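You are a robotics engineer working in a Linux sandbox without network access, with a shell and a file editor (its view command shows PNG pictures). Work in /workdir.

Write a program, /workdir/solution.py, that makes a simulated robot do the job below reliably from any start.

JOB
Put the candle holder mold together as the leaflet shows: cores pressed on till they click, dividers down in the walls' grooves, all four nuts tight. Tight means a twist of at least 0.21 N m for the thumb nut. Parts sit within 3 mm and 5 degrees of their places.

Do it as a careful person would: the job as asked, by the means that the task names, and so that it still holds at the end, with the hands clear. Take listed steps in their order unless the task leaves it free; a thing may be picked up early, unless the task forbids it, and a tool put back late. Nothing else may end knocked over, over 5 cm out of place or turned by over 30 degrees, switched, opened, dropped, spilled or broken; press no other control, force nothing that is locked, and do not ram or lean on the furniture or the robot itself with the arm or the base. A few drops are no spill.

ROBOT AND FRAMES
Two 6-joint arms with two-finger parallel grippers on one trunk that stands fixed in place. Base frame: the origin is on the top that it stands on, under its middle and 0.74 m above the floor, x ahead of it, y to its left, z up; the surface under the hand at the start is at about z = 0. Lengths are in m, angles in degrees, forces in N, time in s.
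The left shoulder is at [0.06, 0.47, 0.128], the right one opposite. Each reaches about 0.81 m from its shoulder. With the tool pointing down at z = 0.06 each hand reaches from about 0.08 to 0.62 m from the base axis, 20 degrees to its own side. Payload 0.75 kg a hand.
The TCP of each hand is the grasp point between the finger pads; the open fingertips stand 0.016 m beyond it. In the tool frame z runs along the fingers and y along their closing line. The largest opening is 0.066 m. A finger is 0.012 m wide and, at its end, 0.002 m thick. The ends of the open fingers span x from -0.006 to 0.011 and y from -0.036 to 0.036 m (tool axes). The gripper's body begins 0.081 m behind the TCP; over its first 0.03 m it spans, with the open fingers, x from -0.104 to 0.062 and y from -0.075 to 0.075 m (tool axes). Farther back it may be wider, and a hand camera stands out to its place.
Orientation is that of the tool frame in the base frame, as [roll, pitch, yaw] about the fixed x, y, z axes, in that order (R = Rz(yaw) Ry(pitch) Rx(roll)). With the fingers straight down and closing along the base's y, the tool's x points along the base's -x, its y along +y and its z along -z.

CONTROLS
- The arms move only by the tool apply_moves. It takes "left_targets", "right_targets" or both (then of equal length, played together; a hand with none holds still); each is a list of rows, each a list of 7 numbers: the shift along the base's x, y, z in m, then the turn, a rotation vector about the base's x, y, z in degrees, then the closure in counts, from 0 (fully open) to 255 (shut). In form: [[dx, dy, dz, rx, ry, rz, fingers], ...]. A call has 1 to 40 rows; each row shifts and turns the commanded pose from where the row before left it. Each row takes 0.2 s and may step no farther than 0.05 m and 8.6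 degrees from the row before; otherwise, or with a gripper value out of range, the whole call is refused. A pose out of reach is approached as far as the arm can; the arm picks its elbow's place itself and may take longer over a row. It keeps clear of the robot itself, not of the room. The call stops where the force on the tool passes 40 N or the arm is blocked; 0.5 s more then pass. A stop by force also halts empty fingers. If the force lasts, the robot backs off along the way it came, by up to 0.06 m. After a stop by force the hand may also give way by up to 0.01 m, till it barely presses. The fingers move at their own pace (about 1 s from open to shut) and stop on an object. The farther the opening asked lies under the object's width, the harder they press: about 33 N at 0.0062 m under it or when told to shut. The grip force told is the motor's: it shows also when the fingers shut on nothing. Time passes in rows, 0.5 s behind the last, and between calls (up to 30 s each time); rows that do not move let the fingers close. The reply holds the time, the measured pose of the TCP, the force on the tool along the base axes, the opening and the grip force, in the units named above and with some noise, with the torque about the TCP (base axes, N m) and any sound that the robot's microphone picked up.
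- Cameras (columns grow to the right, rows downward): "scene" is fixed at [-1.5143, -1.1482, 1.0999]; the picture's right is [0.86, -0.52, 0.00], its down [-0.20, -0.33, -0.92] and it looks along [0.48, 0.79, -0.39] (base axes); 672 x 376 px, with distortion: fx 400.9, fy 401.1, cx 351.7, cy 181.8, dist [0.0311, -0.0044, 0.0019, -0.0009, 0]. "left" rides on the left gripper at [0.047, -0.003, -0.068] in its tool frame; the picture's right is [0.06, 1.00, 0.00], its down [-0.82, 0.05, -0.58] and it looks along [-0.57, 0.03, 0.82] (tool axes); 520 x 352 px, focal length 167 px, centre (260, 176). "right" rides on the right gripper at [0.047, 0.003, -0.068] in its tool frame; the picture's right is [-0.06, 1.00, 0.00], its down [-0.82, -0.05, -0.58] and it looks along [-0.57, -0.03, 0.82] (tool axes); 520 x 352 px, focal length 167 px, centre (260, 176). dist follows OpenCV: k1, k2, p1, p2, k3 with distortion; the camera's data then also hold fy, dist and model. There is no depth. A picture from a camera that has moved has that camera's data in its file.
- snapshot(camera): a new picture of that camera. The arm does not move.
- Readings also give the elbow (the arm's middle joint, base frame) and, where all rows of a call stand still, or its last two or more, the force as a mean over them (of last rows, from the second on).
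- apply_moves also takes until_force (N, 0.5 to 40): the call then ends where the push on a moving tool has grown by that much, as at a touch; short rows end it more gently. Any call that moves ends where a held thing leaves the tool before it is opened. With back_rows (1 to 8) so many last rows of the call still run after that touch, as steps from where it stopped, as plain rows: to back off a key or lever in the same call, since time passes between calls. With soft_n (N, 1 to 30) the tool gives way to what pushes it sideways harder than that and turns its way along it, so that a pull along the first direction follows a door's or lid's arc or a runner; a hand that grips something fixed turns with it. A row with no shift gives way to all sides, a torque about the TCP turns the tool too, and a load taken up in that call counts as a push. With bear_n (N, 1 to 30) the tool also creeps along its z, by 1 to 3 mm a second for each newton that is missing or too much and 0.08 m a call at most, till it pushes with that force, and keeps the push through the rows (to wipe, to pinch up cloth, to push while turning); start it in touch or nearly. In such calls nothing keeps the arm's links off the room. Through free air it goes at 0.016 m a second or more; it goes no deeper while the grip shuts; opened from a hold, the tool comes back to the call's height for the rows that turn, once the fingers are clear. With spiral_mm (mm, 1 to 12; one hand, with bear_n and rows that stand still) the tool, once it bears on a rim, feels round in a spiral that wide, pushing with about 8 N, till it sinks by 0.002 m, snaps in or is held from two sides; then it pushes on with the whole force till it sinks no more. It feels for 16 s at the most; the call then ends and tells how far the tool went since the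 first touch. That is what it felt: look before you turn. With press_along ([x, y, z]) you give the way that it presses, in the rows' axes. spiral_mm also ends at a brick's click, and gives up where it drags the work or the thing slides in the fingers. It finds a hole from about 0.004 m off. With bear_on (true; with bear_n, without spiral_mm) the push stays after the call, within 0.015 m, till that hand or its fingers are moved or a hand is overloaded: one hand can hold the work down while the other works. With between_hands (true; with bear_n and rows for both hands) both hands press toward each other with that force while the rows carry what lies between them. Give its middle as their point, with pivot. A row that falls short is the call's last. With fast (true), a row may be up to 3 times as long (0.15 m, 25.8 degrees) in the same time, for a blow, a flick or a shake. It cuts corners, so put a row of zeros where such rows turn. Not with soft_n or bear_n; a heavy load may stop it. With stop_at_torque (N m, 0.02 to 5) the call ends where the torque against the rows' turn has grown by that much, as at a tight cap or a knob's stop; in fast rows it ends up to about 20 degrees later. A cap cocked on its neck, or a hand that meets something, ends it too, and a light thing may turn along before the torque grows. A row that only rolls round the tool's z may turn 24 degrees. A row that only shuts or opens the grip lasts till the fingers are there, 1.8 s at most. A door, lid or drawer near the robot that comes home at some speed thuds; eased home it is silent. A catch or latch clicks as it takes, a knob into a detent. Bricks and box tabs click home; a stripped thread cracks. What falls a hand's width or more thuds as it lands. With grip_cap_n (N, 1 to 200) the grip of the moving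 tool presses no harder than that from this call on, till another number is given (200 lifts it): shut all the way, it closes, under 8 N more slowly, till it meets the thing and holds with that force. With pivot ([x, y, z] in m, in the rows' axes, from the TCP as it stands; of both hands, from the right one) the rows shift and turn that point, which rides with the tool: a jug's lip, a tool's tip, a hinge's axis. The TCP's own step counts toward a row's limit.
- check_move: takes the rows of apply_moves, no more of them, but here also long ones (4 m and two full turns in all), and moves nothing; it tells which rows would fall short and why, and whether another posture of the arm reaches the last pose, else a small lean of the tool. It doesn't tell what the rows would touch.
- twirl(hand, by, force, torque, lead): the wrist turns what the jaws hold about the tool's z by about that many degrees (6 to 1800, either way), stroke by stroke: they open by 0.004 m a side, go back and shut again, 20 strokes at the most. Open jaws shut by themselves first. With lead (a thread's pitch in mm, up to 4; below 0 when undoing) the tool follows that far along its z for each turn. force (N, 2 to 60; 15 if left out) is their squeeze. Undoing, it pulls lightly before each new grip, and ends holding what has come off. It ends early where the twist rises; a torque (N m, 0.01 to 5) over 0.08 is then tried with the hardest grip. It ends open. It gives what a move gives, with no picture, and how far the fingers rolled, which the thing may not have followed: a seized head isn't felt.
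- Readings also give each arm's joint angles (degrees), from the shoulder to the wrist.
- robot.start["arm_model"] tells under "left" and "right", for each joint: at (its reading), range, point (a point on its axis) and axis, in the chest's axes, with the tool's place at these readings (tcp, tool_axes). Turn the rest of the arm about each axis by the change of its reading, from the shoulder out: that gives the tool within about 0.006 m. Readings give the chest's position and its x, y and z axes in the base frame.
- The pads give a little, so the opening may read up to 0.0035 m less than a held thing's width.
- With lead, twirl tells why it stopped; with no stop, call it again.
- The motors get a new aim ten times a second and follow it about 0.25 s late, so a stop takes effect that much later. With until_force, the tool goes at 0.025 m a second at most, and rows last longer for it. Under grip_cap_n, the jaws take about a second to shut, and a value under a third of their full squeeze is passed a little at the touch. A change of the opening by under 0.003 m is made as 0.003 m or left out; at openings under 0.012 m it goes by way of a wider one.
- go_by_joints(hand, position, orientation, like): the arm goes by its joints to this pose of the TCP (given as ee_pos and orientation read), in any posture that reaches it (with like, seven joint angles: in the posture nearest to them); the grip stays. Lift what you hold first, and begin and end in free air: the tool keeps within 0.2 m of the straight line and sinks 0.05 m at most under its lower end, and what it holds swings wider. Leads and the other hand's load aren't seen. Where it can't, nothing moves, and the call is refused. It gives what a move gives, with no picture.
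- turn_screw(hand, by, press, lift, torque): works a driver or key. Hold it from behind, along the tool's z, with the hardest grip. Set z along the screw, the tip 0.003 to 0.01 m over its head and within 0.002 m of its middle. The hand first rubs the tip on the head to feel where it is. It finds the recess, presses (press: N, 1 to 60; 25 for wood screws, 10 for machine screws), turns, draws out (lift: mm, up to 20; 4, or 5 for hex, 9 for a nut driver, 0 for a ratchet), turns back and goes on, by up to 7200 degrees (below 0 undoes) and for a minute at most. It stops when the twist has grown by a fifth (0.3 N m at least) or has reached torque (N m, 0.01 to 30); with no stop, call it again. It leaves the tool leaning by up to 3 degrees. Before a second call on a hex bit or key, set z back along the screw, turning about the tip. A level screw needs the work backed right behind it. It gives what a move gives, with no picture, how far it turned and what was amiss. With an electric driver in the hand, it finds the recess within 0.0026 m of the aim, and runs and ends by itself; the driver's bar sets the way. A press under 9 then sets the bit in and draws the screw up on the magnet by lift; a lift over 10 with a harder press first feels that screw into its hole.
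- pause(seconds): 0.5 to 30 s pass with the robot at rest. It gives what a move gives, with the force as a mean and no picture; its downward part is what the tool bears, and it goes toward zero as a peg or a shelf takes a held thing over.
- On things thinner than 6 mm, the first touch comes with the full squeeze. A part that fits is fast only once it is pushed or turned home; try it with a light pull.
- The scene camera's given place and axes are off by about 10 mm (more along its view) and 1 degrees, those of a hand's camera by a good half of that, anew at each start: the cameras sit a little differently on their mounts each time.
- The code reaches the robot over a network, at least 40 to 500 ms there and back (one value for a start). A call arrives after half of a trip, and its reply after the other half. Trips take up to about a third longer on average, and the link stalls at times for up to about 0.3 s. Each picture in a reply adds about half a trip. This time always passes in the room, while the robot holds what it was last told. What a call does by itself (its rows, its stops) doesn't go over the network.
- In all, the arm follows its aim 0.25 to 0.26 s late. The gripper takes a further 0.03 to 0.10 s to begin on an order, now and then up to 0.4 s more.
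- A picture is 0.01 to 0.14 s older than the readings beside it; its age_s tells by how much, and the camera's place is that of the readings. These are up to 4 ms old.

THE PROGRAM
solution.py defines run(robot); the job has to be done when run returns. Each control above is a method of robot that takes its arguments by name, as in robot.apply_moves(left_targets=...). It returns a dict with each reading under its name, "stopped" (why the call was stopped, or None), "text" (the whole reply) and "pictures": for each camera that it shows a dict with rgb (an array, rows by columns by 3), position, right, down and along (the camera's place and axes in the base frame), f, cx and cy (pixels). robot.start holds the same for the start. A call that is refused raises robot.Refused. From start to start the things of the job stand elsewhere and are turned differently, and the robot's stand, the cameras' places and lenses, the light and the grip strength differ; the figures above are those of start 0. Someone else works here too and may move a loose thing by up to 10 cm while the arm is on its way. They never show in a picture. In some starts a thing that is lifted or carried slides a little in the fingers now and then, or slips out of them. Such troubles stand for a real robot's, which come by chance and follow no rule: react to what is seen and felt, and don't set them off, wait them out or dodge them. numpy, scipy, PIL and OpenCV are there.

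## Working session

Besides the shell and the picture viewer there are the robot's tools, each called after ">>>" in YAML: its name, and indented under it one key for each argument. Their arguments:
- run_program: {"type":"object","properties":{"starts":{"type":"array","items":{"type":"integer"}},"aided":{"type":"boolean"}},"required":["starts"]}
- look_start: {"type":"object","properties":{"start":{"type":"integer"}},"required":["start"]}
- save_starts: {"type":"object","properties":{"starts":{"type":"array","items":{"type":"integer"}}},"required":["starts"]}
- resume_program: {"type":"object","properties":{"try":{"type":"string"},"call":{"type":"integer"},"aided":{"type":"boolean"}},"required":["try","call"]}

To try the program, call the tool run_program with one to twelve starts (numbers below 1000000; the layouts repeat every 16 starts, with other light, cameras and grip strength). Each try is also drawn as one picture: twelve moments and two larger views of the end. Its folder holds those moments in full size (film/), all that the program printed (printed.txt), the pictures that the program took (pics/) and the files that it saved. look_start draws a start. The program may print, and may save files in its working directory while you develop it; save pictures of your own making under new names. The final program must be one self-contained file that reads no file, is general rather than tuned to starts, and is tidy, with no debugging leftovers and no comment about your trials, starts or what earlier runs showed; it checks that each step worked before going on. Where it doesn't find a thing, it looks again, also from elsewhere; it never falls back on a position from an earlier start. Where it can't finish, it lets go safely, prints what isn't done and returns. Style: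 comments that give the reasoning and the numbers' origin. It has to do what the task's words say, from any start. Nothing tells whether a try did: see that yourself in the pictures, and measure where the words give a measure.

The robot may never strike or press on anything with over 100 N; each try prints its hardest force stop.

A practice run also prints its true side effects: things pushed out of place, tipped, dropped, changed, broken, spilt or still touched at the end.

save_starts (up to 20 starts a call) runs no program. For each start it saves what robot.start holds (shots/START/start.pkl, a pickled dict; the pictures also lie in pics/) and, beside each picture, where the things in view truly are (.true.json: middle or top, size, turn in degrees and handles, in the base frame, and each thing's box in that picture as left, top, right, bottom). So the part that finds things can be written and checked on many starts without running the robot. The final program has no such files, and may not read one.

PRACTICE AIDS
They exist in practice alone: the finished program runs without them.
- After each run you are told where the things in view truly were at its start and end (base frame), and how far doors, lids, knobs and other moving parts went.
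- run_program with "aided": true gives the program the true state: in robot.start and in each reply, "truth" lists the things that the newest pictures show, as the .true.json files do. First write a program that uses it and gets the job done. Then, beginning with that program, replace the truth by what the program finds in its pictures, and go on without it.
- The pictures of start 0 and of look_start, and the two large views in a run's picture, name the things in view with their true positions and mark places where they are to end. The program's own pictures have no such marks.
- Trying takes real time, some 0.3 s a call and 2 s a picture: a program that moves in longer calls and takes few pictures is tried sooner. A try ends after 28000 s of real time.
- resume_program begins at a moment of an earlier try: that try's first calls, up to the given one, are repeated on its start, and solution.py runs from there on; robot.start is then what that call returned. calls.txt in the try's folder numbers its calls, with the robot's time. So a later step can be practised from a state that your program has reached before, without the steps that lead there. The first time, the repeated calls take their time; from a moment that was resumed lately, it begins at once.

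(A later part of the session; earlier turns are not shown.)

```bash
cd /workdir; cat lib/ba0.py; ls runs; ls shots/0 shots/0/pics; cat shots/0/pics/*left*.true.json | head -100
```

```text
# offline: free camera poses + object poses + geometry, from edges
import sys, pickle, cv2, numpy as np
sys.path.insert(0,'/workdir/lib')
from kin import *
from scipy.ndimage import map_coordinates
G=dict(pl=.145,pw=.062,pt=.015,cr=.02,ch=.018,cc=.001,nr=.014,nh=.014,nhr=.004,wl=.14,ww=.011,wh=.04,whx=.1245,why=0.,whr=.004,dl=.0355,dw=.003,dz=.046,pinx=.069,pinr=.003,pinz=.024,bias=0.,biasb=0.)
def box_sil(h,z0,z1,c,top_only=False):
    """edges (a,b,outward point,class) of a box seen from c (object frame)"""
    out=[]
    cs=np.array([[1,1],[-1,1],[-1,-1],[1,-1]])*h
    for i in range(4):
        a,b=cs[i],cs[(i+1)%4]; m=(a+b)/2; n=m/np.linalg.norm(m)
        vis=(c[:2]-m)@n>0
        z=z1 if (top_only or not vis) else z0
        out.append((np.r_[a,z],np.r_[b,z],np.r_[n,0],vis))
    return out
def line(a,b,n,k):
    t=(np.arange(k)+.5)/k
    return a+t[:,None]*(b-a),np.tile((b-a)/np.linalg.norm(b-a),(k,1)),np.tile(n,(k,1))
def circ(c,r,k):
    a=np.arange(k)*2*np.pi/k; n=np.c_[np.cos(a),np.sin(a),0*a]
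    return np.array(c)+r*n,np.c_[-np.sin(a),np.cos(a),0*a],n
def model(name,g,c):
    parts=[]
    if 'plate' in name:
        for a,b,n,vis in box_sil(np.array([g['pl'],g['pw']]),0,g['pt'],c): parts.append((*line(a,b,n,40 if abs(n[1])>.5 else 20),'plate'))
        for k in(-1,0,1): parts.append((*circ([k*g['pinx'],0,g['pinz']],g['pinr'],8),'pin'))
    elif 'core' in name:
        X,t,n=circ([0,0,0],g['cr'],32); vis=((c-X)*n).sum(1)>0
        X[:,2]=np.where(vis,0,g['ch']); X[~vis]-=n[~vis]*g['cc']
        parts.append((X,t,n,'core'))
    elif 'nut' in name:
        X,t,n=circ([0,0,0],g['nr'],24); vis=((c-X)*n).sum(1)>0
        X[:,2]=np.where(vis,0,g['nh']); parts.append((X,t,n,'nut'))
        X,t,n=circ([0,0,g['nh']],g['nhr'],8); parts.append((X,t,-n,'nuthole'))
    elif 'wall' in name:
        for a,b,n,vis in box_sil(np.array([g['wl'],g['ww']]),0,g['wh'],c,True): parts.append((*line(a,b,n,40 if abs(n[1])>.5 else 4),'wall'))
        for k in(-1,1):
            X,t,n=circ([k*g['whx'],g['why'],g['wh']],g['whr'],10); parts.append((X,t,-n,'wallhole'))
    elif 'divider' in name:
        for a,b,n,vis in box_sil(np.array([g['dl'],g['dw']]),0,g['dz'],c,True): parts.append((*line(a,b,n,12 if abs(n[1])>.5 else 2),'div'))
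    else: return None
    return [np.concatenate([p[i] for p in parts]) for i in range(3)]+[np.concatenate([[p[3]]*len(p[0]) for p in parts])]
def proj(Xc): return Xc[:,:2]/Xc[:,2:]*166.9+[259.5,175.5]
def feat(rgb):
    r,g,b=[rgb[...,i].astype(np.float32) for i in range(3)]; L=(r+g+b)/3
    return dict(plate=-L,pin=L,core=r+b-2*g,nut=r-b*1.5,nuthole=L,wall=np.minimum(r,b),wallhole=L,div=b-r*.5)
TH=dict(plate=14,pin=8,core=18,nut=16,nuthole=14,wall=10,wallhole=18,div=16)
def measure(F,mask,M,mod,rng):
    X,t,n,cl=mod; Xc=X@M[:3,:3].T+M[:3,3]
    Xc[:,2]=np.maximum(Xc[:,2],1e-3)
    u=proj(Xc); d=proj(Xc+1e-4*t@M[:3,:3].T)-u; N=np.c_[d[:,1],-d[:,0]]; N/=np.linalg.norm(N,axis=1)[:,None]+1e-12
    o=proj(Xc+1e-4*n@M[:3,:3].T)-u; N*=np.sign((o*N).sum(1))[:,None]
    ok=(Xc[:,2]>.02)&(u[:,0]>3)&(u[:,0]<516)&(u[:,1]>3)&(u[:,1]<348)
    s=np.arange(-rng-1,rng+1.01,.5); q=u.copy()
    for c in set(cl[ok]):
        i=np.where(ok&(cl==c))[0]; P=u[i,None]+s[None,:,None]*N[i,None]
        pr=map_coordinates(F[c],[P[...,1],P[...,0]],order=1,mode='nearest')
        mk=map_coordinates(mask,[P[...,1],P[...,0]],order=0,mode='constant',cval=1)
        gr=(pr[:,:-4]-pr[:,4:])/2; gr[mk[:,2:-2]>0]=0
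        k=gr.argmax(1); r=np.arange(len(i)); good=(k>0)&(k<gr.shape[1]-1)&(gr[r,k]>TH[c]); k=np.clip(k,1,gr.shape[1]-2)
        a,b,cc=gr[r,k-1],gr[r,k],gr[r,k+1]; good&=(a>0)&(cc>0)
        off=s[2:-2][k]+.5*.5*(a-cc)/np.minimum(a-2*b+cc,-1e-6)
        q[i]=u[i]+off[:,None]*N[i]; ok[i]=good
    return ok,q,N
def load(run):
    log=pickle.load(open(run+'/log.pkl','rb')); V=[]; last=log[0][2]; th={}
    for name,kw,r in log:
        if 'left_ee_pos' in r: last=r
        for t in r.get('truth',[]): th[(t['name'],tuple(t['centre']))]=t
        if name=='snapshot':
            h=kw['camera']; p=r['pictures'][h]
            V.append(dict(h=h,rgb=p['rgb'],C0=campose(p),tool=pose(last,h),q=np.array(last[h+'_joint angles']),F=feat(p['rgb']),force=last[h+'_force'],tq=last[h+'_ft_torque']))
    for h in SH:
        vs=[v for v in V if v['h']==h]
        if not vs: continue
        mx=np.percentile([v['rgb'].mean(2) for v in vs],85,axis=0)
        m=(mx<65).astype(np.uint8); m[:130]=0; m=cv2.dilate(m,np.ones((7,7),np.uint8)); m[260:]=1
        for v in vs: v['mask']=m
    O=[dict(name=t['name'],M=T(Rz(t['yaw']),[*t['centre'][:2],0])) for t in th.values() if any(k in t['name'] for k in('plate','core','nut','wall','divider'))]
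    return V,O,log
def jac(Xc,N):
    z=Xc[:,2:]; a=np.c_[N*166.9/z,-(N*Xc[:,:2]).sum(1)*166.9/z[:,0]**2]
    return a
def fitcam(v,O,g,ranges,only=None):
    C=v['C']
    for rng in ranges:
        ms=[]
        for o in O:
            if only and only not in o['name']: continue
            M=inv(C)@o['M']; mod=model(o['name'],g,inv(M)[:3,3]); ok,q,N=measure(v['F'],v['mask'],M,mod,rng)
            ms.append((mod[0][ok]@o['M'][:3,:3].T+o['M'][:3,3],q[ok],N[ok]))
        X,q,N=[np.concatenate([m[i] for m in ms]) for i in range(3)]
        for it in range(6):
            Xc=(X-C[:3,3])@C[:3,:3]; r=((proj(Xc)-q)*N).sum(1); a=jac(Xc,N)
            J=-np.c_[a,np.cross(Xc,a)]; sc=max(.5,rng/(2+it)); w=1/(1+(r/sc)**2)/sc**2
            D=inv(v['C0'])@C; e=np.r_[D[:3,3],lg(D[:3,:3])]; P=np.diag(1/np.r_[[.015]*3,[.07]*3]**2)
            dx=-np.linalg.solve(J.T@(w[:,None]*J)+P,J.T@(w*r)+P@e); C=C@T(rv(dx[3:]),dx[:3])
    v['C']=C; return (abs(r)<1).sum(),len(r)
def bundle(V,O,g,free,rng=2.5,its=3):
    nv,no=len(V),len(O); n=6*nv+3*no+len(free)
    for it in range(its):
        H=np.zeros((n,n)); b=np.zeros(n); allr=[]
        for i,v in enumerate(V):
            for j,o in enumerate(O):
                M=inv(v['C'])@o['M']; c=inv(M)[:3,3]; mod=model(o['name'],g,c); ok,q,N=measure(v['F'],v['mask'],M,mod,rng)
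                if ok.sum()<4: continue
                X,q,N,cl=mod[0][ok],q[ok],N[ok],mod[3][ok]; Xc=X@M[:3,:3].T+M[:3,3]; a=jac(Xc,N); ao=a@M[:3,:3]
                bright=np.where(cl=='plate',-1.,np.isin(cl,['pin','wall','wallhole','nuthole'])*1.)
                r=((proj(Xc)-q)*N).sum(1)+g['bias']*bright
                Jg=[]
                for k in free:
                    if k=='bias': Jg.append(bright); continue
                    g2=dict(g); g2[k]+=1e-6; dX=(model(o['name'],g2,c)[0][ok]-X)/1e-6; dX[abs(dX)>10]=0; Jg.append((ao*dX).sum(1))
                J=np.c_[-a,-np.cross(Xc,a),ao[:,:2],np.cross(X,ao)[:,2],np.array(Jg).T.reshape(len(r),-1)]
                w=1/(1+(r/.35)**2)**2/.09; idx=np.r_[6*i+np.arange(6),6*nv+3*j+np.arange(3),6*nv+3*no+np.arange(len(free))]
                H[np.ix_(idx,idx)]+=J.T@(w[:,None]*J); b[idx]+=J.T@(w*r); allr.append(r)
        pri=np.r_[np.tile([1e4]*3+[1e2]*3,nv),np.tile([1e6,1e6,1e4],no),[1 if k=='bias' else 1e5 for k in free]]
        dx=-np.linalg.solve(H+np.diag(pri),b)
        for i,v in enumerate(V): v['C']=v['C']@T(rv(dx[6*i+3:6*i+6]),dx[6*i:6*i+3]); v['H']=H[6*i:6*i+6,6*i:6*i+6]
        for j,o in enumerate(O): d=dx[6*nv+3*j:][:3]; o['M']=o['M']@T(rv([0,0,d[2]]),[d[0],d[1],0])
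        for k,d in zip(free,dx[6*nv+3*no:]): g[k]+=d
    return np.median(abs(np.concatenate(allr)))
def draw(v,O,g,k=2):
    im=cv2.resize(v['rgb'][:,:,::-1],None,fx=k,fy=k,interpolation=cv2.INTER_CUBIC)
    for o in O:
        M=inv(v['C'])@o['M']; X=model(o['name'],g,inv(M)[:3,3])[0]@M[:3,:3].T+M[:3,3]; X=X[X[:,2]>.02]
        for u in proj(X):
            if abs(u).max()<2000: cv2.circle(im,tuple(np.round(((u+.5)*k-.5)*16).astype(int)),14,(0,255,0),-1,cv2.LINE_AA,4)
    return im
if __name__=='__main__':
    run=sys.argv[1]; V,O,log=load(run); g=dict(G)
    for v in V:
        v['C']=v['C0'].copy(); fitcam(v,O,g,[25,15,8],'plate'); v['n']=fitcam(v,O,g,[8,5,3,3])
    print([v['n'][0] for v in V])
    print(bundle(V,O,g,[]))
    for k in range(2):
        for v in V: v['n']=fitcam(v,O,g,[5,3])
        print(bundle(V,O,g,[k for k in g if k not in('pl','biasb','wh','dz')],its=3))
    print({k:round(float(x)*1000,2) for k,x in g.items()})
    cv2.imwrite('tmp/a.png',np.vstack([np.hstack([draw(V[i],O,g) for i in r]) for r in((1,8),(14,28))]))
    for v in V: del v['F']
    pickle.dump((V,O,g),open(run+'/ba.pkl','wb'))
002_start1
003_start5
004_start0
004_start1
004_start12
005_start12
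006_start12
shots/0:
pics
start.pkl

shots/0/pics:
000_left.json
000_left.png
000_left.true.json
000_right.json
000_right.png
000_right.true.json
000_scene.json
000_scene.png
000_scene.true.json
{"time_s": 0.0, "things": [{"name": "mold base plate", "centre": [0.207, -0.013, 0.038], "size": [0.29, 0.124, 0.075], "yaw": 108.0, "tilt": 0, "foot_top_z": [0.0, 0.075]}, {"name": "grooved mold wall", "centre": [0.295, 0.182, 0.02], "size": [0.28, 0.022, 0.04], "yaw": -177.0, "tilt": 0, "foot_top_z": [0.0, 0.04], "box": [0, 0, 96, 127]}, {"name": "grooved mold wall", "centre": [0.304, 0.31, 0.02], "size": [0.28, 0.022, 0.04], "yaw": -5.0, "tilt": 0, "foot_top_z": [0.0, 0.04], "box": [95, 0, 164, 137]}, {"name": "mold divider", "centre": [0.271, -0.255, 0.026], "size": [0.071, 0.006, 0.04], "yaw": -90.0, "tilt": 0, "foot_top_z": [0.006, 0.046]}, {"name": "mold divider", "centre": [0.307, -0.255, 0.026], "size": [0.071, 0.006, 0.04], "yaw": -90.0, "tilt": 0, "foot_top_z": [0.006, 0.046]}, {"name": "mold divider", "centre": [0.343, -0.255, 0.026], "size": [0.071, 0.006, 0.04], "yaw": -90.0, "tilt": 0, "foot_top_z": [0.006, 0.046]}, {"name": "mold divider", "centre": [0.379, -0.255, 0.026], "size": [0.071, 0.006, 0.04], "yaw": -90.0, "tilt": 0, "foot_top_z": [0.006, 0.046]}, {"name": "round mold core", "centre": [0.41, -0.001, 0.009], "size": [0.04, 0.04, 0.018], "yaw": -30.0, "tilt": 0, "foot_top_z": [0.0, 0.018]}, {"name": "round mold core", "centre": [0.44, -0.092, 0.009], "size": [0.04, 0.04, 0.018], "yaw": -66.0, "tilt": 0, "foot_top_z": [0.0, 0.018]}, {"name": "round mold core", "centre": [0.451, -0.343, 0.009], "size": [0.04, 0.04, 0.018], "yaw": 169.0, "tilt": 0, "foot_top_z": [0.0, 0.018]}, {"name": "thumb nut", "centre": [0.422, -0.172, 0.007], "size": [0.029, 0.029, 0.014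], "yaw": -160.0, "tilt": 0, "foot_top_z": [0.0, 0.014]}, {"name": "thumb nut", "centre": [0.55, -0.283, 0.007], "size": [0.029, 0.029, 0.014], "yaw": 177.0, "tilt": 0, "foot_top_z": [0.0, 0.014]}, {"name": "thumb nut", "centre": [0.487, -0.197, 0.007], "size": [0.029, 0.029, 0.014], "yaw": 72.0, "tilt": 0, "foot_top_z": [0.0, 0.014]}, {"name": "thumb nut", "centre": [0.363, -0.325, 0.007], "size": [0.029, 0.029, 0.014], "yaw": 110.0, "tilt": 0, "foot_top_z": [0.0, 0.014]}, {"name": "poured mosaic piece", "centre": [0.366, 0.456, 0.008], "size": [0.06, 0.04, 0.016], "yaw": -75.0, "tilt": 0, "foot_top_z": [0.0, 0.016], "box": [225, 57, 270, 94]}, {"name": "poured mosaic piece", "centre": [0.463, 0.456, 0.008], "size": [0.038, 0.045, 0.016], "yaw": -140.0, "tilt": 0, "foot_top_z": [0.0, 0.016], "box": [233, 131, 267, 160]}]}
```

```bash
cd /workdir; python tools/overview.py; cat tools/mont.py tools/crop.py; cat tools/finger.py | head -80; ls runs/003_start5/pics | head -50
```

```text
{(352, 520, 3)}
{(352, 520, 3)}
== 0 [0.394, 0.4699, 0.2022] [0.3257, -0.3795, 0.3165] 0.0659 [0.0, 0.0001, 0.1278]
   left [ 0.0463 -0.0025 -0.0685] [0.06  0.998 0.   ] [-0.574  0.034  0.818] 166.9 260.0 176.0 None
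   right [ 0.0463  0.0023 -0.0684] [-0.059  0.998 -0.   ] [-0.574 -0.034  0.818] 166.9 260.0 176.0 None
  scene [-1.5143 -1.1482  1.0999] 400.9 (376, 672, 3)
      mold base plate [0.207, -0.013, 0.038] [0.29, 0.124, 0.075] 108.0
      grooved mold wall [0.295, 0.182, 0.02] [0.28, 0.022, 0.04] -177.0
      grooved mold wall [0.304, 0.31, 0.02] [0.28, 0.022, 0.04] -5.0
      mold divider [0.271, -0.255, 0.026] [0.071, 0.006, 0.04] -90.0
      mold divider [0.307, -0.255, 0.026] [0.071, 0.006, 0.04] -90.0
      mold divider [0.343, -0.255, 0.026] [0.071, 0.006, 0.04] -90.0
      mold divider [0.379, -0.255, 0.026] [0.071, 0.006, 0.04] -90.0
      round mold core [0.41, -0.001, 0.009] [0.04, 0.04, 0.018] -30.0
      round mold core [0.44, -0.092, 0.009] [0.04, 0.04, 0.018] -66.0
      round mold core [0.451, -0.343, 0.009] [0.04, 0.04, 0.018] 169.0
      thumb nut [0.422, -0.172, 0.007] [0.029, 0.029, 0.014] -160.0
      thumb nut [0.55, -0.283, 0.007] [0.029, 0.029, 0.014] 177.0
      thumb nut [0.487, -0.197, 0.007] [0.029, 0.029, 0.014] 72.0
      thumb nut [0.363, -0.325, 0.007] [0.029, 0.029, 0.014] 110.0
      poured mosaic piece [0.366, 0.456, 0.008] [0.06, 0.04, 0.016] -75.0
      poured mosaic piece [0.463, 0.456, 0.008] [0.038, 0.045, 0.016] -140.0
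== 1 [0.3948, 0.4704, 0.202] [0.2515, -0.3354, 0.3377] 0.0661 [0.0002, -0.0001, 0.1281]
   left [ 0.0475 -0.004  -0.0687] [0.059 0.998 0.001] [-0.575  0.034  0.817] 166.9 260.0 176.0 None
   right [ 0.048   0.0026 -0.0686] [-0.062  0.998  0.001] [-0.575 -0.036  0.817] 166.9 260.0 176.0 None
  scene [-1.5659 -0.539   1.5284] 347.9 (376, 672, 3)
      mold base plate [0.287, -0.069, 0.038] [0.29, 0.124, 0.075] -87.0
      grooved mold wall [0.205, 0.147, 0.02] [0.28, 0.022, 0.04] -180.0
      grooved mold wall [0.387, 0.281, 0.02] [0.28, 0.022, 0.04] 174.0
      mold divider [0.221, -0.305, 0.026] [0.071, 0.006, 0.04] -90.0
      mold divider [0.257, -0.305, 0.026] [0.071, 0.006, 0.04] -90.0
      mold divider [0.293, -0.305, 0.026] [0.071, 0.006, 0.04] -90.0
      mold divider [0.329, -0.305, 0.026] [0.071, 0.006, 0.04] -90.0
      round mold core [0.397, 0.072, 0.009] [0.04, 0.04, 0.018] 11.0
      round mold core [0.41, -0.193, 0.009] [0.04, 0.04, 0.018] 99.0
      round mold core [0.131, -0.225, 0.009] [0.04, 0.04, 0.018] -131.0
      thumb nut [0.498, -0.378, 0.007] [0.029, 0.029, 0.014] -177.0
      thumb nut [0.39, -0.479, 0.007] [0.029, 0.029, 0.014] 174.0
      thumb nut [0.331, -0.398, 0.007] [0.029, 0.029, 0.014] -61.0
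      thumb nut [0.11, -0.344, 0.007] [0.029, 0.029, 0.014] -104.0
      poured mosaic piece [0.412, 0.508, 0.008] [0.057, 0.041, 0.016] -55.0
      poured mosaic piece [0.413, 0.406, 0.008] [0.038, 0.045, 0.016] -140.0
== 2 [0.3505, 0.0402, 0.2214] [0.2908, -0.2018, 0.2744] 0.0659 [0.0001, 0.0002, 0.1281]
   left [ 0.0463 -0.0032 -0.0688] [ 0.059  0.998 -0.   ] [-0.574  0.034  0.818] 166.9 260.0 176.0 None
   right [ 0.0472  0.0022 -0.0686] [-0.059  0.998  0.   ] [-0.574 -0.034  0.818] 166.9 260.0 176.0 None
  scene [-1.4129 -0.9107  0.8284] 345.7 (376, 672, 3)
      mold base plate [0.189, 0.044, 0.038] [0.29, 0.124, 0.075] 80.0
      grooved mold wall [0.339, 0.265, 0.02] [0.28, 0.022, 0.04] 178.0
      grooved mold wall [0.435, 0.343, 0.02] [0.28, 0.022, 0.04] -1.0
      mold divider [0.221, -0.205, 0.026] [0.071, 0.006, 0.04] -90.0
      mold divider [0.257, -0.205, 0.026] [0.071, 0.006, 0.04] -90.0
      mold divider [0.293, -0.205, 0.026] [0.071, 0.006, 0.04] -90.0
      mold divider [0.329, -0.205, 0.026] [0.071, 0.006, 0.04] -90.0
      round mold core [0.429, 0.422, 0.009] [0.04, 0.04, 0.018] -136.0
      round mold core [0.354, -0.067, 0.009] [0.04, 0.04, 0.018] 105.0
      round mold core [0.343, 0.205, 0.009] [0.04, 0.04, 0.018] 74.0
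      thumb nut [0.42, 0.024, 0.007] [0.029, 0.029, 0.014] 124.0
      thumb nut [0.2, -0.283, 0.007] [0.029, 0.029, 0.014] 71.0
      thumb nut [0.444, -0.367, 0.007] [0.029, 0.029, 0.014] 90.0
      thumb nut [0.14, -0.188, 0.007] [0.029, 0.029, 0.014] 177.0
      leaflet [0.576, -0.004, 0.133] [0.42, 0.193, 0.265] -90.0
      large mixing cup [0.62, -0.36, 0.054] [0.082, 0.078, 0.108] -86.0
== 3 [0.396, 0.4686, 0.2658] [0.3091, -0.3944, 0.2728] 0.066 [0.0001, 0.0, 0.1279]
   left [ 0.0473 -0.0018 -0.0689] [ 0.058  0.998 -0.003] [-0.573  0.035  0.819] 166.9 260.0 176.0 None
   right [ 0.0463  0.0032 -0.0685] [-0.061  0.998 -0.001] [-0.573 -0.034  0.819] 166.9 260.0 176.0 None
  scene [-0.6348 -1.892   0.7063] 514.7 (376, 672, 3)
      mold base plate [0.257, -0.045, 0.038] [0.29, 0.124, 0.075] 99.0
      grooved mold wall [0.323, 0.15, 0.02] [0.28, 0.022, 0.04] 177.0
      grooved mold wall [0.233, 0.314, 0.02] [0.28, 0.022, 0.04] -149.0
      mold divider [0.271, -0.255, 0.026] [0.071, 0.006, 0.04] -90.0
      mold divider [0.307, -0.255, 0.026] [0.071, 0.006, 0.04] -90.0
      mold divider [0.343, -0.255, 0.026] [0.071, 0.006, 0.04] -90.0
      mold divider [0.379, -0.255, 0.026] [0.071, 0.006, 0.04] -90.0
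      round mold core [0.418, -0.04, 0.009] [0.04, 0.04, 0.018] 60.0
      round mold core [0.441, -0.269, 0.009] [0.04, 0.04, 0.018] 36.0
      round mold core [0.404, -0.116, 0.009] [0.04, 0.04, 0.018] 13.0
      thumb nut [0.517, -0.316, 0.007] [0.029, 0.029, 0.014] 111.0
      thumb nut [0.261, -0.458, 0.007] [0.029, 0.029, 0.014] -155.0
      thumb nut [0.445, -0.346, 0.007] [0.029, 0.029, 0.014] 42.0
      thumb nut [0.227, -0.329, 0.007] [0.029, 0.029, 0.014] 136.0
      poured mosaic piece [0.366, 0.456, 0.008] [0.06, 0.04, 0.016] -75.0
      poured mosaic piece [0.463, 0.456, 0.008] [0.038, 0.045, 0.016] -140.0
== 4 [0.2876, -0.0035, 0.2215] [0.2783, -0.3133, 0.3203] 0.066 [-0.0001, 0.0, 0.1279]
   left [ 0.0479 -0.0021 -0.0688] [ 0.061  0.998 -0.   ] [-0.575  0.035  0.817] 166.9 260.0 176.0 None
   right [ 0.047   0.0043 -0.0686] [-0.059  0.998 -0.   ] [-0.575 -0.033  0.818] 166.9 260.0 176.0 None
  scene [-0.3489 -1.1041  0.635 ] 386.6 (376, 672, 3)
      mold base plate [0.226, 0.068, 0.038] [0.29, 0.124, 0.075] -11.0
      grooved mold wall [0.332, 0.239, 0.02] [0.28, 0.022, 0.04] -159.0
      grooved mold wall [0.452, 0.377, 0.02] [0.28, 0.022, 0.04] -169.0
      mold divider [0.271, -0.205, 0.026] [0.071, 0.006, 0.04] -90.0
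      mold divider [0.307, -0.205, 0.026] [0.071, 0.006, 0.04] -90.0
      mold divider [0.343, -0.205, 0.026] [0.071, 0.006, 0.04] -90.0
      mold divider [0.379, -0.205, 0.026] [0.071, 0.006, 0.04] -90.0
      round mold core [0.42, -0.149, 0.009] [0.04, 0.04, 0.018] 88.0
      round mold core [0.476, 0.093, 0.009] [0.04, 0.04, 0.018] 35.0
      round mold core [0.242, -0.118, 0.009] [0.04, 0.04, 0.018] 0.0
      thumb nut [0.514, -0.233, 0.007] [0.029, 0.029, 0.014] -30.0
      thumb nut [0.399, -0.308, 0.007] [0.029, 0.029, 0.014] -117.0
      thumb nut [0.408, -0.401, 0.007] [0.029, 0.029, 0.014] -21.0
      leaflet [0.64, 0.028, 0.133] [0.42, 0.193, 0.265] -92.0
== 5 [0.287, 0.0173, 0.2212] [0.3173, -0.327, 0.3024] 0.066 [-0.0002, 0.0, 0.128]
   left [ 0.0469 -0.0019 -0.0686] [ 0.058  0.998 -0.   ] [-0.573  0.033  0.819] 166.9 260.0 176.0 None
   right [ 0.0462  0.003  -0.0687] [-0.062  0.998  0.   ] [-0.574 -0.036  0.818] 166.9 260.0 176.0 None
  scene [-1.1742 -0.9736  0.8988] 318.1 (376, 672, 3)
      mold base plate [0.33, -0.01, 0.038] [0.29, 0.124, 0.075] -91.0
      grooved mold wall [0.358, 0.218, 0.02] [0.28, 0.022, 0.04] -177.0
      grooved mold wall [0.413, 0.314, 0.02] [0.28, 0.022, 0.04] -174.0
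      mold divider [0.271, -0.255, 0.026] [0.071, 0.006, 0.04] -90.0
      mold divider [0.307, -0.255, 0.026] [0.071, 0.006, 0.04] -90.0
      mold divider [0.343, -0.255, 0.026] [0.071, 0.006, 0.04] -90.0
      mold divider [0.379, -0.255, 0.026] [0.071, 0.006, 0.04] -90.0
      round mold core [0.469, 0.078, 0.009] [0.04, 0.04, 0.018] 5.0
      round mold core [0.476, 0.012, 0.009] [0.04, 0.04, 0.018] -31.0
      round mold core [0.484, 0.154, 0.009] [0.04, 0.04, 0.018] -160.0
      thumb nut [0.33, -0.365, 0.007] [0.029, 0.029, 0.014] -37.0
      thumb nut [0.47, -0.227, 0.007] [0.029, 0.029, 0.014] -17.0
      thumb nut [0.418, -0.395, 0.007] [0.029, 0.029, 0.014] 80.0
      thumb nut [0.185, -0.058, 0.007] [0.029, 0.029, 0.014] 51.0
      leaflet [0.638, -0.059, 0.133] [0.42, 0.193, 0.265] -91.0
      large mixing cup [0.62, -0.49, 0.054] [0.082, 0.078, 0.108] 131.0
== 6 [0.3468, 0.0614, 0.2209] [0.3525, -0.3409, 0.2571] 0.0659 [0.0, 0.0001, 0.1282]
   left [ 0.0467 -0.0018 -0.0684] [0.06  0.998 0.001] [-0.573  0.033  0.819] 166.9 260.0 176.0 None
   right [ 0.0461  0.0026 -0.0684] [-0.059  0.998  0.002] [-0.573 -0.035  0.819] 166.9 260.0 176.0 None
  scene [-0.6456 -1.8802  0.8184] 514.7 (376, 672, 3)
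      mold base plate [0.321, 0.018, 0.038] [0.29, 0.124, 0.075] -83.0
      grooved mold wall [0.394, 0.21, 0.02] [0.28, 0.022, 0.04] -177.0
      grooved mold wall [0.388, 0.304, 0.02] [0.28, 0.022, 0.04] 8.0
      mold divider [0.271, -0.255, 0.026] [0.071, 0.006, 0.04] -90.0
      mold divider [0.307, -0.255, 0.026] [0.071, 0.006, 0.04] -90.0
      mold divider [0.343, -0.255, 0.026] [0.071, 0.006, 0.04] -90.0
      mold divider [0.379, -0.255, 0.026] [0.071, 0.006, 0.04] -90.0
      round mold core [0.446, 0.116, 0.009] [0.04, 0.04, 0.018] -32.0
      round mold core [0.53, -0.33, 0.009] [0.04, 0.04, 0.018] 150.0
      round mold core [0.463, -0.033, 0.009] [0.04, 0.04, 0.018] 114.0
      thumb nut [0.093, -0.186, 0.007] [0.029, 0.029, 0.014] -155.0
      thumb nut [0.443, -0.167, 0.007] [0.029, 0.029, 0.014] 114.0
      thumb nut [0.198, -0.073, 0.007] [0.029, 0.029, 0.014] 87.0
      thumb nut [0.269, -0.457, 0.007] [0.029, 0.029, 0.014] -40.0
      leaflet [0.621, -0.038, 0.133] [0.42, 0.193, 0.265] -88.0
      large mixing cup [0.62, -0.49, 0.054] [0.082, 0.078, 0.108] 131.0
== 7 [0.3968, 0.4692, 0.288] [0.2642, -0.3745, 0.2937] 0.066 [-0.0, 0.0001, 0.1281]
   left [ 0.0464 -0.0022 -0.0687] [0.061 0.998 0.001] [-0.574  0.034  0.818] 166.9 260.0 176.0 None
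   right [ 0.0461  0.0022 -0.0688] [-0.059  0.998  0.001] [-0.574 -0.035  0.818] 166.9 260.0 176.0 None
  scene [-0.7644 -0.6732  1.512 ] 335.4 (376, 672, 3)
      mold base plate [0.364, -0.036, 0.038] [0.29, 0.124, 0.075] -99.0
      grooved mold wall [0.231, 0.154, 0.02] [0.28, 0.022, 0.04] -2.0
      grooved mold wall [0.525, 0.297, 0.02] [0.28, 0.022, 0.04] -169.0
      mold divider [0.271, -0.255, 0.026] [0.071, 0.006, 0.04] -90.0
      mold divider [0.307, -0.255, 0.026] [0.071, 0.006, 0.04] -90.0
      mold divider [0.343, -0.255, 0.026] [0.071, 0.006, 0.04] -90.0
      mold divider [0.379, -0.255, 0.026] [0.071, 0.006, 0.04] -90.0
      round mold core [0.214, -0.099, 0.009] [0.04, 0.04, 0.018] -179.0
      round mold core [0.498, 0.21, 0.009] [0.04, 0.04, 0.018] -63.0
      round mold core [0.106, -0.089, 0.009] [0.04, 0.04, 0.018] 163.0
      thumb nut [0.493, 0.094, 0.007] [0.029, 0.029, 0.014] 158.0
      thumb nut [0.486, -0.219, 0.007] [0.029, 0.029, 0.014] 45.0
      thumb nut [0.166, -0.365, 0.007] [0.029, 0.029, 0.014] 138.0
      thumb nut [0.357, -0.386, 0.007] [0.029, 0.029, 0.014] 121.0
      poured mosaic piece [0.366, 0.456, 0.008] [0.06, 0.04, 0.016] -75.0
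      poured mosaic piece [0.463, 0.456, 0.008] [0.038, 0.045, 0.016] -140.0
== 8 [0.2875, 0.0054, 0.2212] [0.3087, -0.2824, 0.3146] 0.066 [-0.0001, -0.0001, 0.1281]
   left [ 0.0471 -0.0038 -0.0688] [ 0.06   0.998 -0.   ] [-0.573  0.035  0.819] 166.9 260.0 176.0 None
   right [ 0.0481  0.0025 -0.0687] [-0.06   0.998  0.001] [-0.573 -0.036  0.819] 166.9 260.0 176.0 None
  scene [-0.3301 -1.3081  0.8608] 514.7 (376, 672, 3)
      mold base plate [0.19, 0.069, 0.038] [0.29, 0.124, 0.075] -90.0
      grooved mold wall [0.458, 0.238, 0.02] [0.28, 0.022, 0.04] 0.0
      grooved mold wall [0.251, 0.317, 0.02] [0.28, 0.022, 0.04] -166.0
      mold divider [0.221, -0.205, 0.026] [0.071, 0.006, 0.04] -90.0
      mold divider [0.257, -0.205, 0.026] [0.071, 0.006, 0.04] -90.0
      mold divider [0.293, -0.205, 0.026] [0.071, 0.006, 0.04] -90.0
      mold divider [0.329, -0.205, 0.026] [0.071, 0.006, 0.04] -90.0
      round mold core [0.376, -0.015, 0.009] [0.04, 0.04, 0.018] -74.0
      round mold core [0.145, -0.174, 0.009] [0.04, 0.04, 0.018] 143.0
      round mold core [0.378, 0.052, 0.009] [0.04, 0.04, 0.018] -79.0
      thumb nut [0.36, -0.116, 0.007] [0.029, 0.029, 0.014] 68.0
      thumb nut [0.384, -0.253, 0.007] [0.029, 0.029, 0.014] -163.0
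      thumb nut [0.325, -0.296, 0.007] [0.029, 0.029, 0.014] 44.0
      thumb nut [0.401, -0.171, 0.007] [0.029, 0.029, 0.014] -120.0
      leaflet [0.569, -0.021, 0.133] [0.42, 0.193, 0.265] -94.0
      large mixing cup [0.57, -0.44, 0.054] [0.082, 0.078, 0.108] 131.0
== 9 [0.2875, 0.0154, 0.2205] [0.3538, -0.4314, 0.324] 0.066 [-0.0001, -0.0001, 0.128]
   left [ 0.0479 -0.0023 -0.0688] [0.06  0.998 0.001] [-0.574  0.034  0.818] 166.9 260.0 176.0 None
   right [ 0.0469  0.0039 -0.0689] [-0.06   0.998  0.   ] [-0.574 -0.034  0.818] 166.9 260.0 176.0 None
  scene [-0.1124 -1.0675  0.664 ] 414.1 (376, 672, 3)
      mold base plate [0.319, -0.002, 0.038] [0.29, 0.124, 0.075] -84.0
      grooved mold wall [0.287, 0.289, 0.02] [0.28, 0.022, 0.04] -180.0
      grooved mold wall [0.369, 0.391, 0.02] [0.28, 0.022, 0.04] 178.0
      mold divider [0.221, -0.205, 0.026] [0.071, 0.006, 0.04] -90.0
      mold divider [0.257, -0.205, 0.026] [0.071, 0.006, 0.04] -90.0
      mold divider [0.293, -0.205, 0.026] [0.071, 0.006, 0.04] -90.0
      mold divider [0.329, -0.205, 0.026] [0.071, 0.006, 0.04] -90.0
      round mold core [0.433, 0.225, 0.009] [0.04, 0.04, 0.018] -140.0
      round mold core [0.393, -0.219, 0.009] [0.04, 0.04, 0.018] 148.0
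      round mold core [0.442, -0.104, 0.009] [0.04, 0.04, 0.018] 46.0
      thumb nut [0.292, -0.351, 0.007] [0.029, 0.029, 0.014] 90.0
      thumb nut [0.1, -0.076, 0.007] [0.029, 0.029, 0.014] 176.0
      thumb nut [0.147, -0.304, 0.007] [0.029, 0.029, 0.014] 68.0
      thumb nut [0.4, -0.309, 0.007] [0.029, 0.029, 0.014] -26.0
      leaflet [0.584, 0.03, 0.133] [0.42, 0.193, 0.265] -90.0
      large mixing cup [0.57, -0.44, 0.054] [0.082, 0.078, 0.108] 131.0
== 10 [0.344, 0.0762, 0.221] [0.359, -0.3119, 0.2532] 0.066 [0.0001, -0.0, 0.1279]
   left [ 0.0469 -0.0035 -0.0686] [ 0.06   0.998 -0.001] [-0.574  0.035  0.818] 166.9 260.0 176.0 None
   right [ 0.0479  0.0022 -0.0687] [-0.061  0.998 -0.002] [-0.573 -0.034  0.818] 166.9 260.0 176.0 None
  scene [-0.0534 -1.0386  0.6256] 404.7 (376, 672, 3)
      mold base plate [0.306, 0.067, 0.038] [0.29, 0.124, 0.075] -85.0
      grooved mold wall [0.35, 0.276, 0.02] [0.28, 0.022, 0.04] -176.0
      grooved mold wall [0.314, 0.349, 0.02] [0.28, 0.022, 0.04] -170.0
      mold divider [0.221, -0.205, 0.026] [0.071, 0.006, 0.04] -90.0
      mold divider [0.257, -0.205, 0.026] [0.071, 0.006, 0.04] -90.0
      mold divider [0.293, -0.205, 0.026] [0.071, 0.006, 0.04] -90.0
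      mold divider [0.329, -0.205, 0.026] [0.071, 0.006, 0.04] -90.0
      round mold core [0.425, 0.168, 0.009] [0.04, 0.04, 0.018] -99.0
      round mold core [0.426, -0.128, 0.009] [0.04, 0.04, 0.018] -151.0
      round mold core [0.44, -0.335, 0.009] [0.04, 0.04, 0.018] -104.0
      thumb nut [0.327, -0.123, 0.007] [0.029, 0.029, 0.014] -122.0
      thumb nut [0.45, -0.222, 0.007] [0.029, 0.029, 0.014] -74.0
      thumb nut [0.431, 0.079, 0.007] [0.029, 0.029, 0.014] 165.0
      thumb nut [0.377, -0.311, 0.007] [0.029, 0.029, 0.014] 177.0
      leaflet [0.584, 0.03, 0.133] [0.42, 0.193, 0.265] -90.0
      large mixing cup [0.57, -0.44, 0.054] [0.082, 0.078, 0.108] 131.0
== 11 [0.2882, -0.0023, 0.221] [0.4004, -0.4323, 0.2658] 0.066 [0.0002, 0.0001, 0.1279]
   left [ 0.0472 -0.0038 -0.0686] [ 0.059  0.998 -0.002] [-0.574  0.036  0.818] 166.9 260.0 176.0 None
   right [ 0.0477  0.0028 -0.0685] [-0.061  0.998 -0.002] [-0.575 -0.033  0.818] 166.9 260.0 176.0 None
  scene [-1.3605 -0.7591  1.3346] 354.6 (376, 672, 3)
      mold base plate [0.31, 0.082, 0.038] [0.29, 0.124, 0.075] 96.0
      grooved mold wall [0.414, 0.112, 0.02] [0.28, 0.022, 0.04] 90.0
      grooved mold wall [0.207, 0.287, 0.02] [0.28, 0.022, 0.04] -172.0
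      mold divider [0.221, -0.205, 0.026] [0.071, 0.006, 0.04] -90.0
      mold divider [0.257, -0.205, 0.026] [0.071, 0.006, 0.04] -90.0
      mold divider [0.293, -0.205, 0.026] [0.071, 0.006, 0.04] -90.0
      mold divider [0.329, -0.205, 0.026] [0.071, 0.006, 0.04] -90.0
      round mold core [0.299, 0.389, 0.009] [0.04, 0.04, 0.018] 120.0
      round mold core [0.165, -0.006, 0.009] [0.04, 0.04, 0.018] 136.0
      round mold core [0.368, -0.147, 0.009] [0.04, 0.04, 0.018] 1.0
      thumb nut [0.064, -0.122, 0.007] [0.029, 0.029, 0.014] 139.0
      thumb nut [0.454, -0.167, 0.007] [0.029, 0.029, 0.014] -131.0
      thumb nut [0.335, -0.305, 0.007] [0.029, 0.029, 0.014] 114.0
      thumb nut [0.164, -0.238, 0.007] [0.029, 0.029, 0.014] 172.0
      large mixing cup [0.57, -0.44, 0.054] [0.082, 0.078, 0.108] 131.0
      large mixing cup [0.62, -0.36, 0.054] [0.082, 0.078, 0.108] -86.0
== 12 [0.3951, 0.4697, 0.2548] [0.3367, -0.3041, 0.262] 0.066 [-0.0, -0.0001, 0.1281]
   left [ 0.0463 -0.0034 -0.0688] [ 0.06   0.998 -0.001] [-0.573  0.035  0.819] 166.9 260.0 176.0 None
   right [ 0.0484  0.0021 -0.0678] [-0.059  0.998 -0.   ] [-0.573 -0.034  0.819] 166.9 260.0 176.0 None
  scene [-1.3562 -0.9424  1.4711] 409.0 (376, 672, 3)
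      mold base plate [0.28, 0.026, 0.038] [0.29, 0.124, 0.075] -90.0
      grooved mold wall [0.267, 0.247, 0.02] [0.28, 0.022, 0.04] 168.0
      grooved mold wall [0.345, 0.398, 0.02] [0.28, 0.022, 0.04] -175.0
      mold divider [0.221, -0.205, 0.026] [0.071, 0.006, 0.04] -90.0
      mold divider [0.257, -0.205, 0.026] [0.071, 0.006, 0.04] -90.0
      mold divider [0.293, -0.205, 0.026] [0.071, 0.006, 0.04] -90.0
      mold divider [0.329, -0.205, 0.026] [0.071, 0.006, 0.04] -90.0
      round mold core [0.387, 0.156, 0.009] [0.04, 0.04, 0.018] -87.0
      round mold core [0.406, -0.129, 0.009] [0.04, 0.04, 0.018] -30.0
      round mold core [0.391, -0.053, 0.009] [0.04, 0.04, 0.018] 69.0
      thumb nut [0.165, 0.017, 0.007] [0.029, 0.029, 0.014] 116.0
      thumb nut [0.406, -0.202, 0.007] [0.029, 0.029, 0.014] -109.0
      thumb nut [0.178, -0.327, 0.007] [0.029, 0.029, 0.014] -112.0
      thumb nut [0.299, -0.314, 0.007] [0.029, 0.029, 0.014] 23.0
      poured mosaic piece [0.413, 0.506, 0.008] [0.038, 0.045, 0.016] -140.0
      poured mosaic piece [0.316, 0.506, 0.008] [0.06, 0.04, 0.016] -75.0
== 13 [0.2876, 0.0037, 0.2216] [0.3395, -0.3825, 0.3269] 0.066 [0.0, -0.0001, 0.128]
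   left [ 0.0462 -0.0032 -0.0687] [ 0.059  0.998 -0.001] [-0.574  0.035  0.818] 166.9 260.0 176.0 None
   right [ 0.0484  0.0019 -0.0679] [-0.06   0.998 -0.001] [-0.576 -0.034  0.817] 166.9 260.0 176.0 None
  scene [-1.1151  2.9356  0.966 ] 428.2 (376, 672, 3)
      mold base plate [0.229, -0.04, 0.038] [0.29, 0.124, 0.075] -136.0
      grooved mold wall [0.283, 0.155, 0.02] [0.28, 0.022, 0.04] 0.0
      grooved mold wall [0.291, 0.277, 0.02] [0.28, 0.022, 0.04] -170.0
      mold divider [0.271, -0.255, 0.026] [0.071, 0.006, 0.04] -90.0
      mold divider [0.307, -0.255, 0.026] [0.071, 0.006, 0.04] -90.0
      mold divider [0.343, -0.255, 0.026] [0.071, 0.006, 0.04] -90.0
      mold divider [0.379, -0.255, 0.026] [0.071, 0.006, 0.04] -90.0
      round mold core [0.418, 0.364, 0.009] [0.04, 0.04, 0.018] 5.0
      round mold core [0.487, -0.129, 0.009] [0.04, 0.04, 0.018] -101.0
      round mold core [0.47, 0.022, 0.009] [0.04, 0.04, 0.018] -107.0
      thumb nut [0.495, -0.232, 0.007] [0.029, 0.029, 0.014] 122.0
      thumb nut [0.427, -0.267, 0.007] [0.029, 0.029, 0.014] -125.0
      thumb nut [0.251, -0.395, 0.007] [0.029, 0.029, 0.014] -71.0
      thumb nut [0.506, -0.297, 0.007] [0.029, 0.029, 0.014] 148.0
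      leaflet [0.634, -0.02, 0.133] [0.42, 0.193, 0.265] -90.0
      large mixing cup [0.62, -0.49, 0.054] [0.082, 0.078, 0.108] 131.0
== 14 [0.3962, 0.4686, 0.2935] [0.3035, -0.3687, 0.3009] 0.066 [-0.0, 0.0, 0.1279]
   left [ 0.046  -0.0025 -0.0687] [ 0.061  0.998 -0.   ] [-0.574  0.035  0.818] 166.9 260.0 176.0 None
   right [ 0.0468  0.002  -0.0686] [-0.058  0.998 -0.001] [-0.573 -0.032  0.819] 166.9 260.0 176.0 None
  scene [-1.0209 -0.7695  1.2943] 328.8 (376, 672, 3)
      mold base plate [0.247, 0.062, 0.038] [0.29, 0.124, 0.075] -22.0
      grooved mold wall [0.357, 0.208, 0.02] [0.28, 0.022, 0.04] -178.0
      grooved mold wall [0.478, 0.332, 0.02] [0.28, 0.022, 0.04] -12.0
      mold divider [0.271, -0.255, 0.026] [0.071, 0.006, 0.04] -90.0
      mold divider [0.307, -0.255, 0.026] [0.071, 0.006, 0.04] -90.0
      mold divider [0.343, -0.255, 0.026] [0.071, 0.006, 0.04] -90.0
      mold divider [0.379, -0.255, 0.026] [0.071, 0.006, 0.04] -90.0
      round mold core [0.307, -0.152, 0.009] [0.04, 0.04, 0.018] 72.0
      round mold core [0.454, -0.034, 0.009] [0.04, 0.04, 0.018] 52.0
      round mold core [0.375, -0.133, 0.009] [0.04, 0.04, 0.018] -174.0
      thumb nut [0.493, -0.31, 0.007] [0.029, 0.029, 0.014] 152.0
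      thumb nut [0.368, -0.356, 0.007] [0.029, 0.029, 0.014] -26.0
      thumb nut [0.158, -0.199, 0.007] [0.029, 0.029, 0.014] 105.0
      thumb nut [0.231, -0.119, 0.007] [0.029, 0.029, 0.014] -169.0
      poured mosaic piece [0.366, 0.456, 0.008] [0.06, 0.04, 0.016] -75.0
      poured mosaic piece [0.463, 0.456, 0.008] [0.038, 0.045, 0.016] -140.0
== 15 [0.3494, 0.0474, 0.2204] [0.4303, -0.3516, 0.2231] 0.0659 [-0.0001, -0.0001, 0.128]
   left [ 0.0472 -0.0019 -0.0689] [0.06  0.998 0.   ] [-0.575  0.034  0.818] 166.9 260.0 176.0 None
   right [ 0.0463  0.0032 -0.0688] [-0.06   0.998 -0.   ] [-0.575 -0.034  0.817] 166.9 260.0 176.0 None
  scene [-0.3902 -1.4084  0.6843] 484.7 (376, 672, 3)
      mold base plate [0.34, 0.03, 0.038] [0.29, 0.124, 0.075] -90.0
      grooved mold wall [0.276, 0.254, 0.02] [0.28, 0.022, 0.04] 165.0
      grooved mold wall [0.514, 0.36, 0.02] [0.28, 0.022, 0.04] -7.0
      mold divider [0.271, -0.205, 0.026] [0.071, 0.006, 0.04] -90.0
      mold divider [0.307, -0.205, 0.026] [0.071, 0.006, 0.04] -90.0
      mold divider [0.343, -0.205, 0.026] [0.071, 0.006, 0.04] -90.0
      mold divider [0.379, -0.205, 0.026] [0.071, 0.006, 0.04] -90.0
      round mold core [0.467, -0.05, 0.009] [0.04, 0.04, 0.018] 86.0
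      round mold core [0.454, 0.138, 0.009] [0.04, 0.04, 0.018] -52.0
      round mold core [0.22, 0.068, 0.009] [0.04, 0.04, 0.018] -146.0
      thumb nut [0.102, -0.126, 0.007] [0.029, 0.029, 0.014] 128.0
      thumb nut [0.55, -0.258, 0.007] [0.029, 0.029, 0.014] 38.0
      thumb nut [0.305, -0.374, 0.007] [0.029, 0.029, 0.014] 97.0
      large mixing cup [0.62, -0.44, 0.054] [0.082, 0.078, 0.108] 131.0
      leaflet [0.615, 0.082, 0.133] [0.42, 0.193, 0.265] -90.0
      large mixing cup [0.67, -0.36, 0.054] [0.082, 0.078, 0.108] -86.0
import sys, cv2, numpy as np
# usage: mont.py out scale cols files...
out,scale,cols=sys.argv[1],float(sys.argv[2]),int(sys.argv[3])
ims=[]
for f in sys.argv[4:]:
    rot=f.endswith('@'); f=f.rstrip('@')
    im=cv2.imread(f)
    if rot: im=im[::-1,::-1]
    im=cv2.resize(im,None,fx=scale,fy=scale,interpolation=cv2.INTER_CUBIC if scale>=1 else cv2.INTER_AREA)
    cv2.putText(im,f.split('/')[-1][:-4],(5,im.shape[0]-8),0,0.6,(0,255,255),2)
    ims.append(im)
h=max(i.shape[0] for i in ims); w=max(i.shape[1] for i in ims)
ims=[cv2.copyMakeBorder(i,0,h-i.shape[0],0,w-i.shape[1],cv2.BORDER_CONSTANT) for i in ims]
while len(ims)%cols: ims.append(np.zeros_like(ims[0]))
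cv2.imwrite(out,np.vstack([np.hstack(ims[i:i+cols]) for i in range(0,len(ims),cols)]))
import sys, cv2, numpy as np
# crop.py out scale cols file:x:y:w:h ...
out,scale,cols=sys.argv[1],int(sys.argv[2]),int(sys.argv[3])
ims=[]
for a in sys.argv[4:]:
    f,x,y,w,h=a.split(':'); x,y,w,h=map(int,(x,y,w,h))
    im=cv2.imread(f)[y:y+h,x:x+w]
    im=cv2.resize(im,None,fx=scale,fy=scale,interpolation=cv2.INTER_NEAREST if scale>5 else cv2.INTER_CUBIC); ims.append(im)
h=max(i.shape[0] for i in ims); w=max(i.shape[1] for i in ims)
ims=[cv2.copyMakeBorder(i,0,h-i.shape[0]+4,0,w-i.shape[1]+4,cv2.BORDER_CONSTANT) for i in ims]
while len(ims)%cols: ims.append(np.zeros_like(ims[0]))
cv2.imwrite(out,np.vstack([np.hstack(ims[i:i+cols]) for i in range(0,len(ims),cols)]))
import sys; sys.path.insert(0,'lib')
from ba0 import *
from scipy.optimize import least_squares
np.set_printoptions(precision=3,suppress=True,linewidth=200)
cams={}
for run in ('runs/004_start0','runs/004_start1','runs/004_start12'):
    V,O,g=pickle.load(open(run+'/ba.pkl','rb')); VV=V
    V=[v for v in V if v['n'][0]/v['n'][1]>.75]
    for v in V: v['P'],v['A'],v['fk']=frames(v['h'],v['q'])
    X0={h:inv([v for v in V if v['h']==h][0]['tool'])@[v for v in V if v['h']==h][0]['C0'] for h in SH}
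    def res(x):
        out=[]
        for v in V:
            y=x[:11] if v['h']=='left' else x[11:22]; M=np.eye(4)
            for j in range(5): R=rv(v['A'][j]*y[j]); M=M@T(R,v['P'][j]-R@v['P'][j])
            C=T(rv([0,0,x[24]]),[x[22],x[23],0])@M@v['tool']@X0[v['h']]@T(rv(y[8:11]),y[5:8]); D=inv(C)@v['C']; out.append(np.r_[D[:3,3]*1000,np.degrees(lg(D[:3,:3]))*5])
        return np.r_[np.concatenate(out),x*10]
    s=least_squares(res,np.zeros(25),loss='soft_l1',f_scale=.3); x=s.x; print(run,(s.fun[:-25].reshape(-1,6)/[1,1,1,5,5,5]).std(0),x[22:]*[1000,1000,57])
    for h,y in (('left',x[:11]),('right',x[11:22])):
        X=X0[h]@T(rv(y[8:11]),y[5:8]); print(h,np.degrees(y[:5]),X[:3,3]*1000)
        im=np.percentile([v['rgb'].mean(2) for v in VV if v['h']==h],80,axis=0)
        cams[run[-2:]+h]=dict(X=X,ims=[(0.066,im)])
log=pickle.load(open('runs/005_start12/log.pkl','rb'))
for k,(name,kw,r) in enumerate(log):
    if name=='apply_moves': last=r
    if name=='snapshot' and k>14:
        h=kw['camera']; cams['12'+h]['ims'].append((last[h+'_gripper_width'],r['pictures'][h]['rgb'].mean(2)))
def edges(f,w):
    xa,zt,sx,t0,ti,xb,tb,sb,st,t1=f; out=[]
    for s in(-1,1):
        y=w/2
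        d=np.linspace(.003,.05,24)[:,None]; u=np.array([-sx,s*ti,-1]); out.append(([-xa,s*(y+t0),zt]+d*u,np.tile(u,(24,1)),np.tile([0,-s,0],(24,1))))
        d=np.linspace(.003,.028,14)[:,None]; u=np.array([sb,s*st,-1]); out.append(([xb,s*(y+tb),zt]+d*u,np.tile(u,(14,1)),np.tile([0,s,0],(14,1))))
        d=np.linspace(.2,.7,5)[:,None]; u=np.array([xa+xb,s*(t1-t0),0]); out.append(([-xa,s*(y+t0),zt]+d*u,np.tile(u*100,(5,1)),np.tile([0,-s,0],(5,1))))
    return [np.concatenate([o[i] for o in out]).astype(float) for i in range(3)]+[np.array(['plate']*86)]
TH['plate']=6
f=np.array([.0012,.016,.37,0,0.1,.0084,.0024,.2,.43,0]); names=list(cams); z=np.zeros((352,520),np.uint8)
x=np.r_[f,np.zeros(6*len(names))]
def camX(x,i): y=x[10+6*i:][:6]; return T(rv(y[3:]),y[:3])@cams[names[i]]['X']
for rng in (10,6,4,3,2,2):
    obs=[]
    for i,n in enumerate(names):
        for w,im in cams[n]['ims']:
            if w<.01: continue
            ok,q,N=measure({'plate':-im},z,inv(camX(x,i)),edges(x[:10],w),rng); obs.append((i,w,ok,q,N))
    def res(x):
        out=[]
        for i,w,ok,q,N in obs:
            M=inv(camX(x,i)); X=edges(x[:10],w)[0][ok]; out.append(((proj(X@M[:3,:3].T+M[:3,3])-q[ok])*N[ok]).sum(1)/.3)
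        return np.r_[np.concatenate(out),(x[10:].reshape(-1,6)/[.0004,.0004,.0005,.002,.002,.05]).ravel()*3,(x[:10]-f)/[.002,.003,.3,.002,.05,.002,.002,.3,.3,.002]]
    s=least_squares(res,x,loss='cauchy' if rng<8 else 'soft_l1',f_scale=max(1,rng/2),x_scale='jac'); x=s.x
    print(rng,np.median(abs(s.fun))*.3,x[:10]*[1e3,1e3,1,1e3,1,1e3,1e3,1,1,1e3])
print(x[10:].reshape(-1,6)*[1e3,1e3,1e3,57.3,57.3,57.3])
ims=[]
for i,n in enumerate(names):
    cams[n]['X2']=camX(x,i); print(n,camX(x,i)[:3,3]*1000,camX(x,i)[:3,2],camX(x,i)[:3,0])
    for w,im in cams[n]['ims'][:1]+cams[n]['ims'][3:6:2]:
        a=cv2.cvtColor(cv2.resize(np.clip(im*1.5,0,255).astype(np.uint8),None,fx=3,fy=3),cv2.COLOR_GRAY2BGR); M=inv(camX(x,i))
        for u in proj(edges(x[:10],w)[0]@M[:3,:3].T+M[:3,3]): cv2.circle(a,tuple(np.round(((u+.5)*3-.5)*16).astype(int)),20,(0,0,255),-1,cv2.LINE_AA,4)
        ims.append(a[380:780,400:1160])
cv2.imwrite('tmp/a.png',np.vstack([np.hstack(ims[i:i+2]) for i in (0,2,4,8)]))
for n in names: cams[n]['X']=cams[n].pop('X2')
pickle.dump(cams,open('tmp/cams.pkl','wb'))
000_left.json
000_left.png
000_right.json
000_right.png
000_scene.json
000_scene.png
002_left.json
002_left.png
004_left.json
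004_left.png
007_left.json
007_left.png
009_left.json
009_left.png
012_left.json
012_left.png
014_left.json
014_left.png
016_left.json
016_left.png
019_left.json
019_left.png
021_left.json
021_left.png
024_left.json
024_left.png
026_left.json
026_left.png
029_right.json
029_right.png
031_right.json
031_right.png
```

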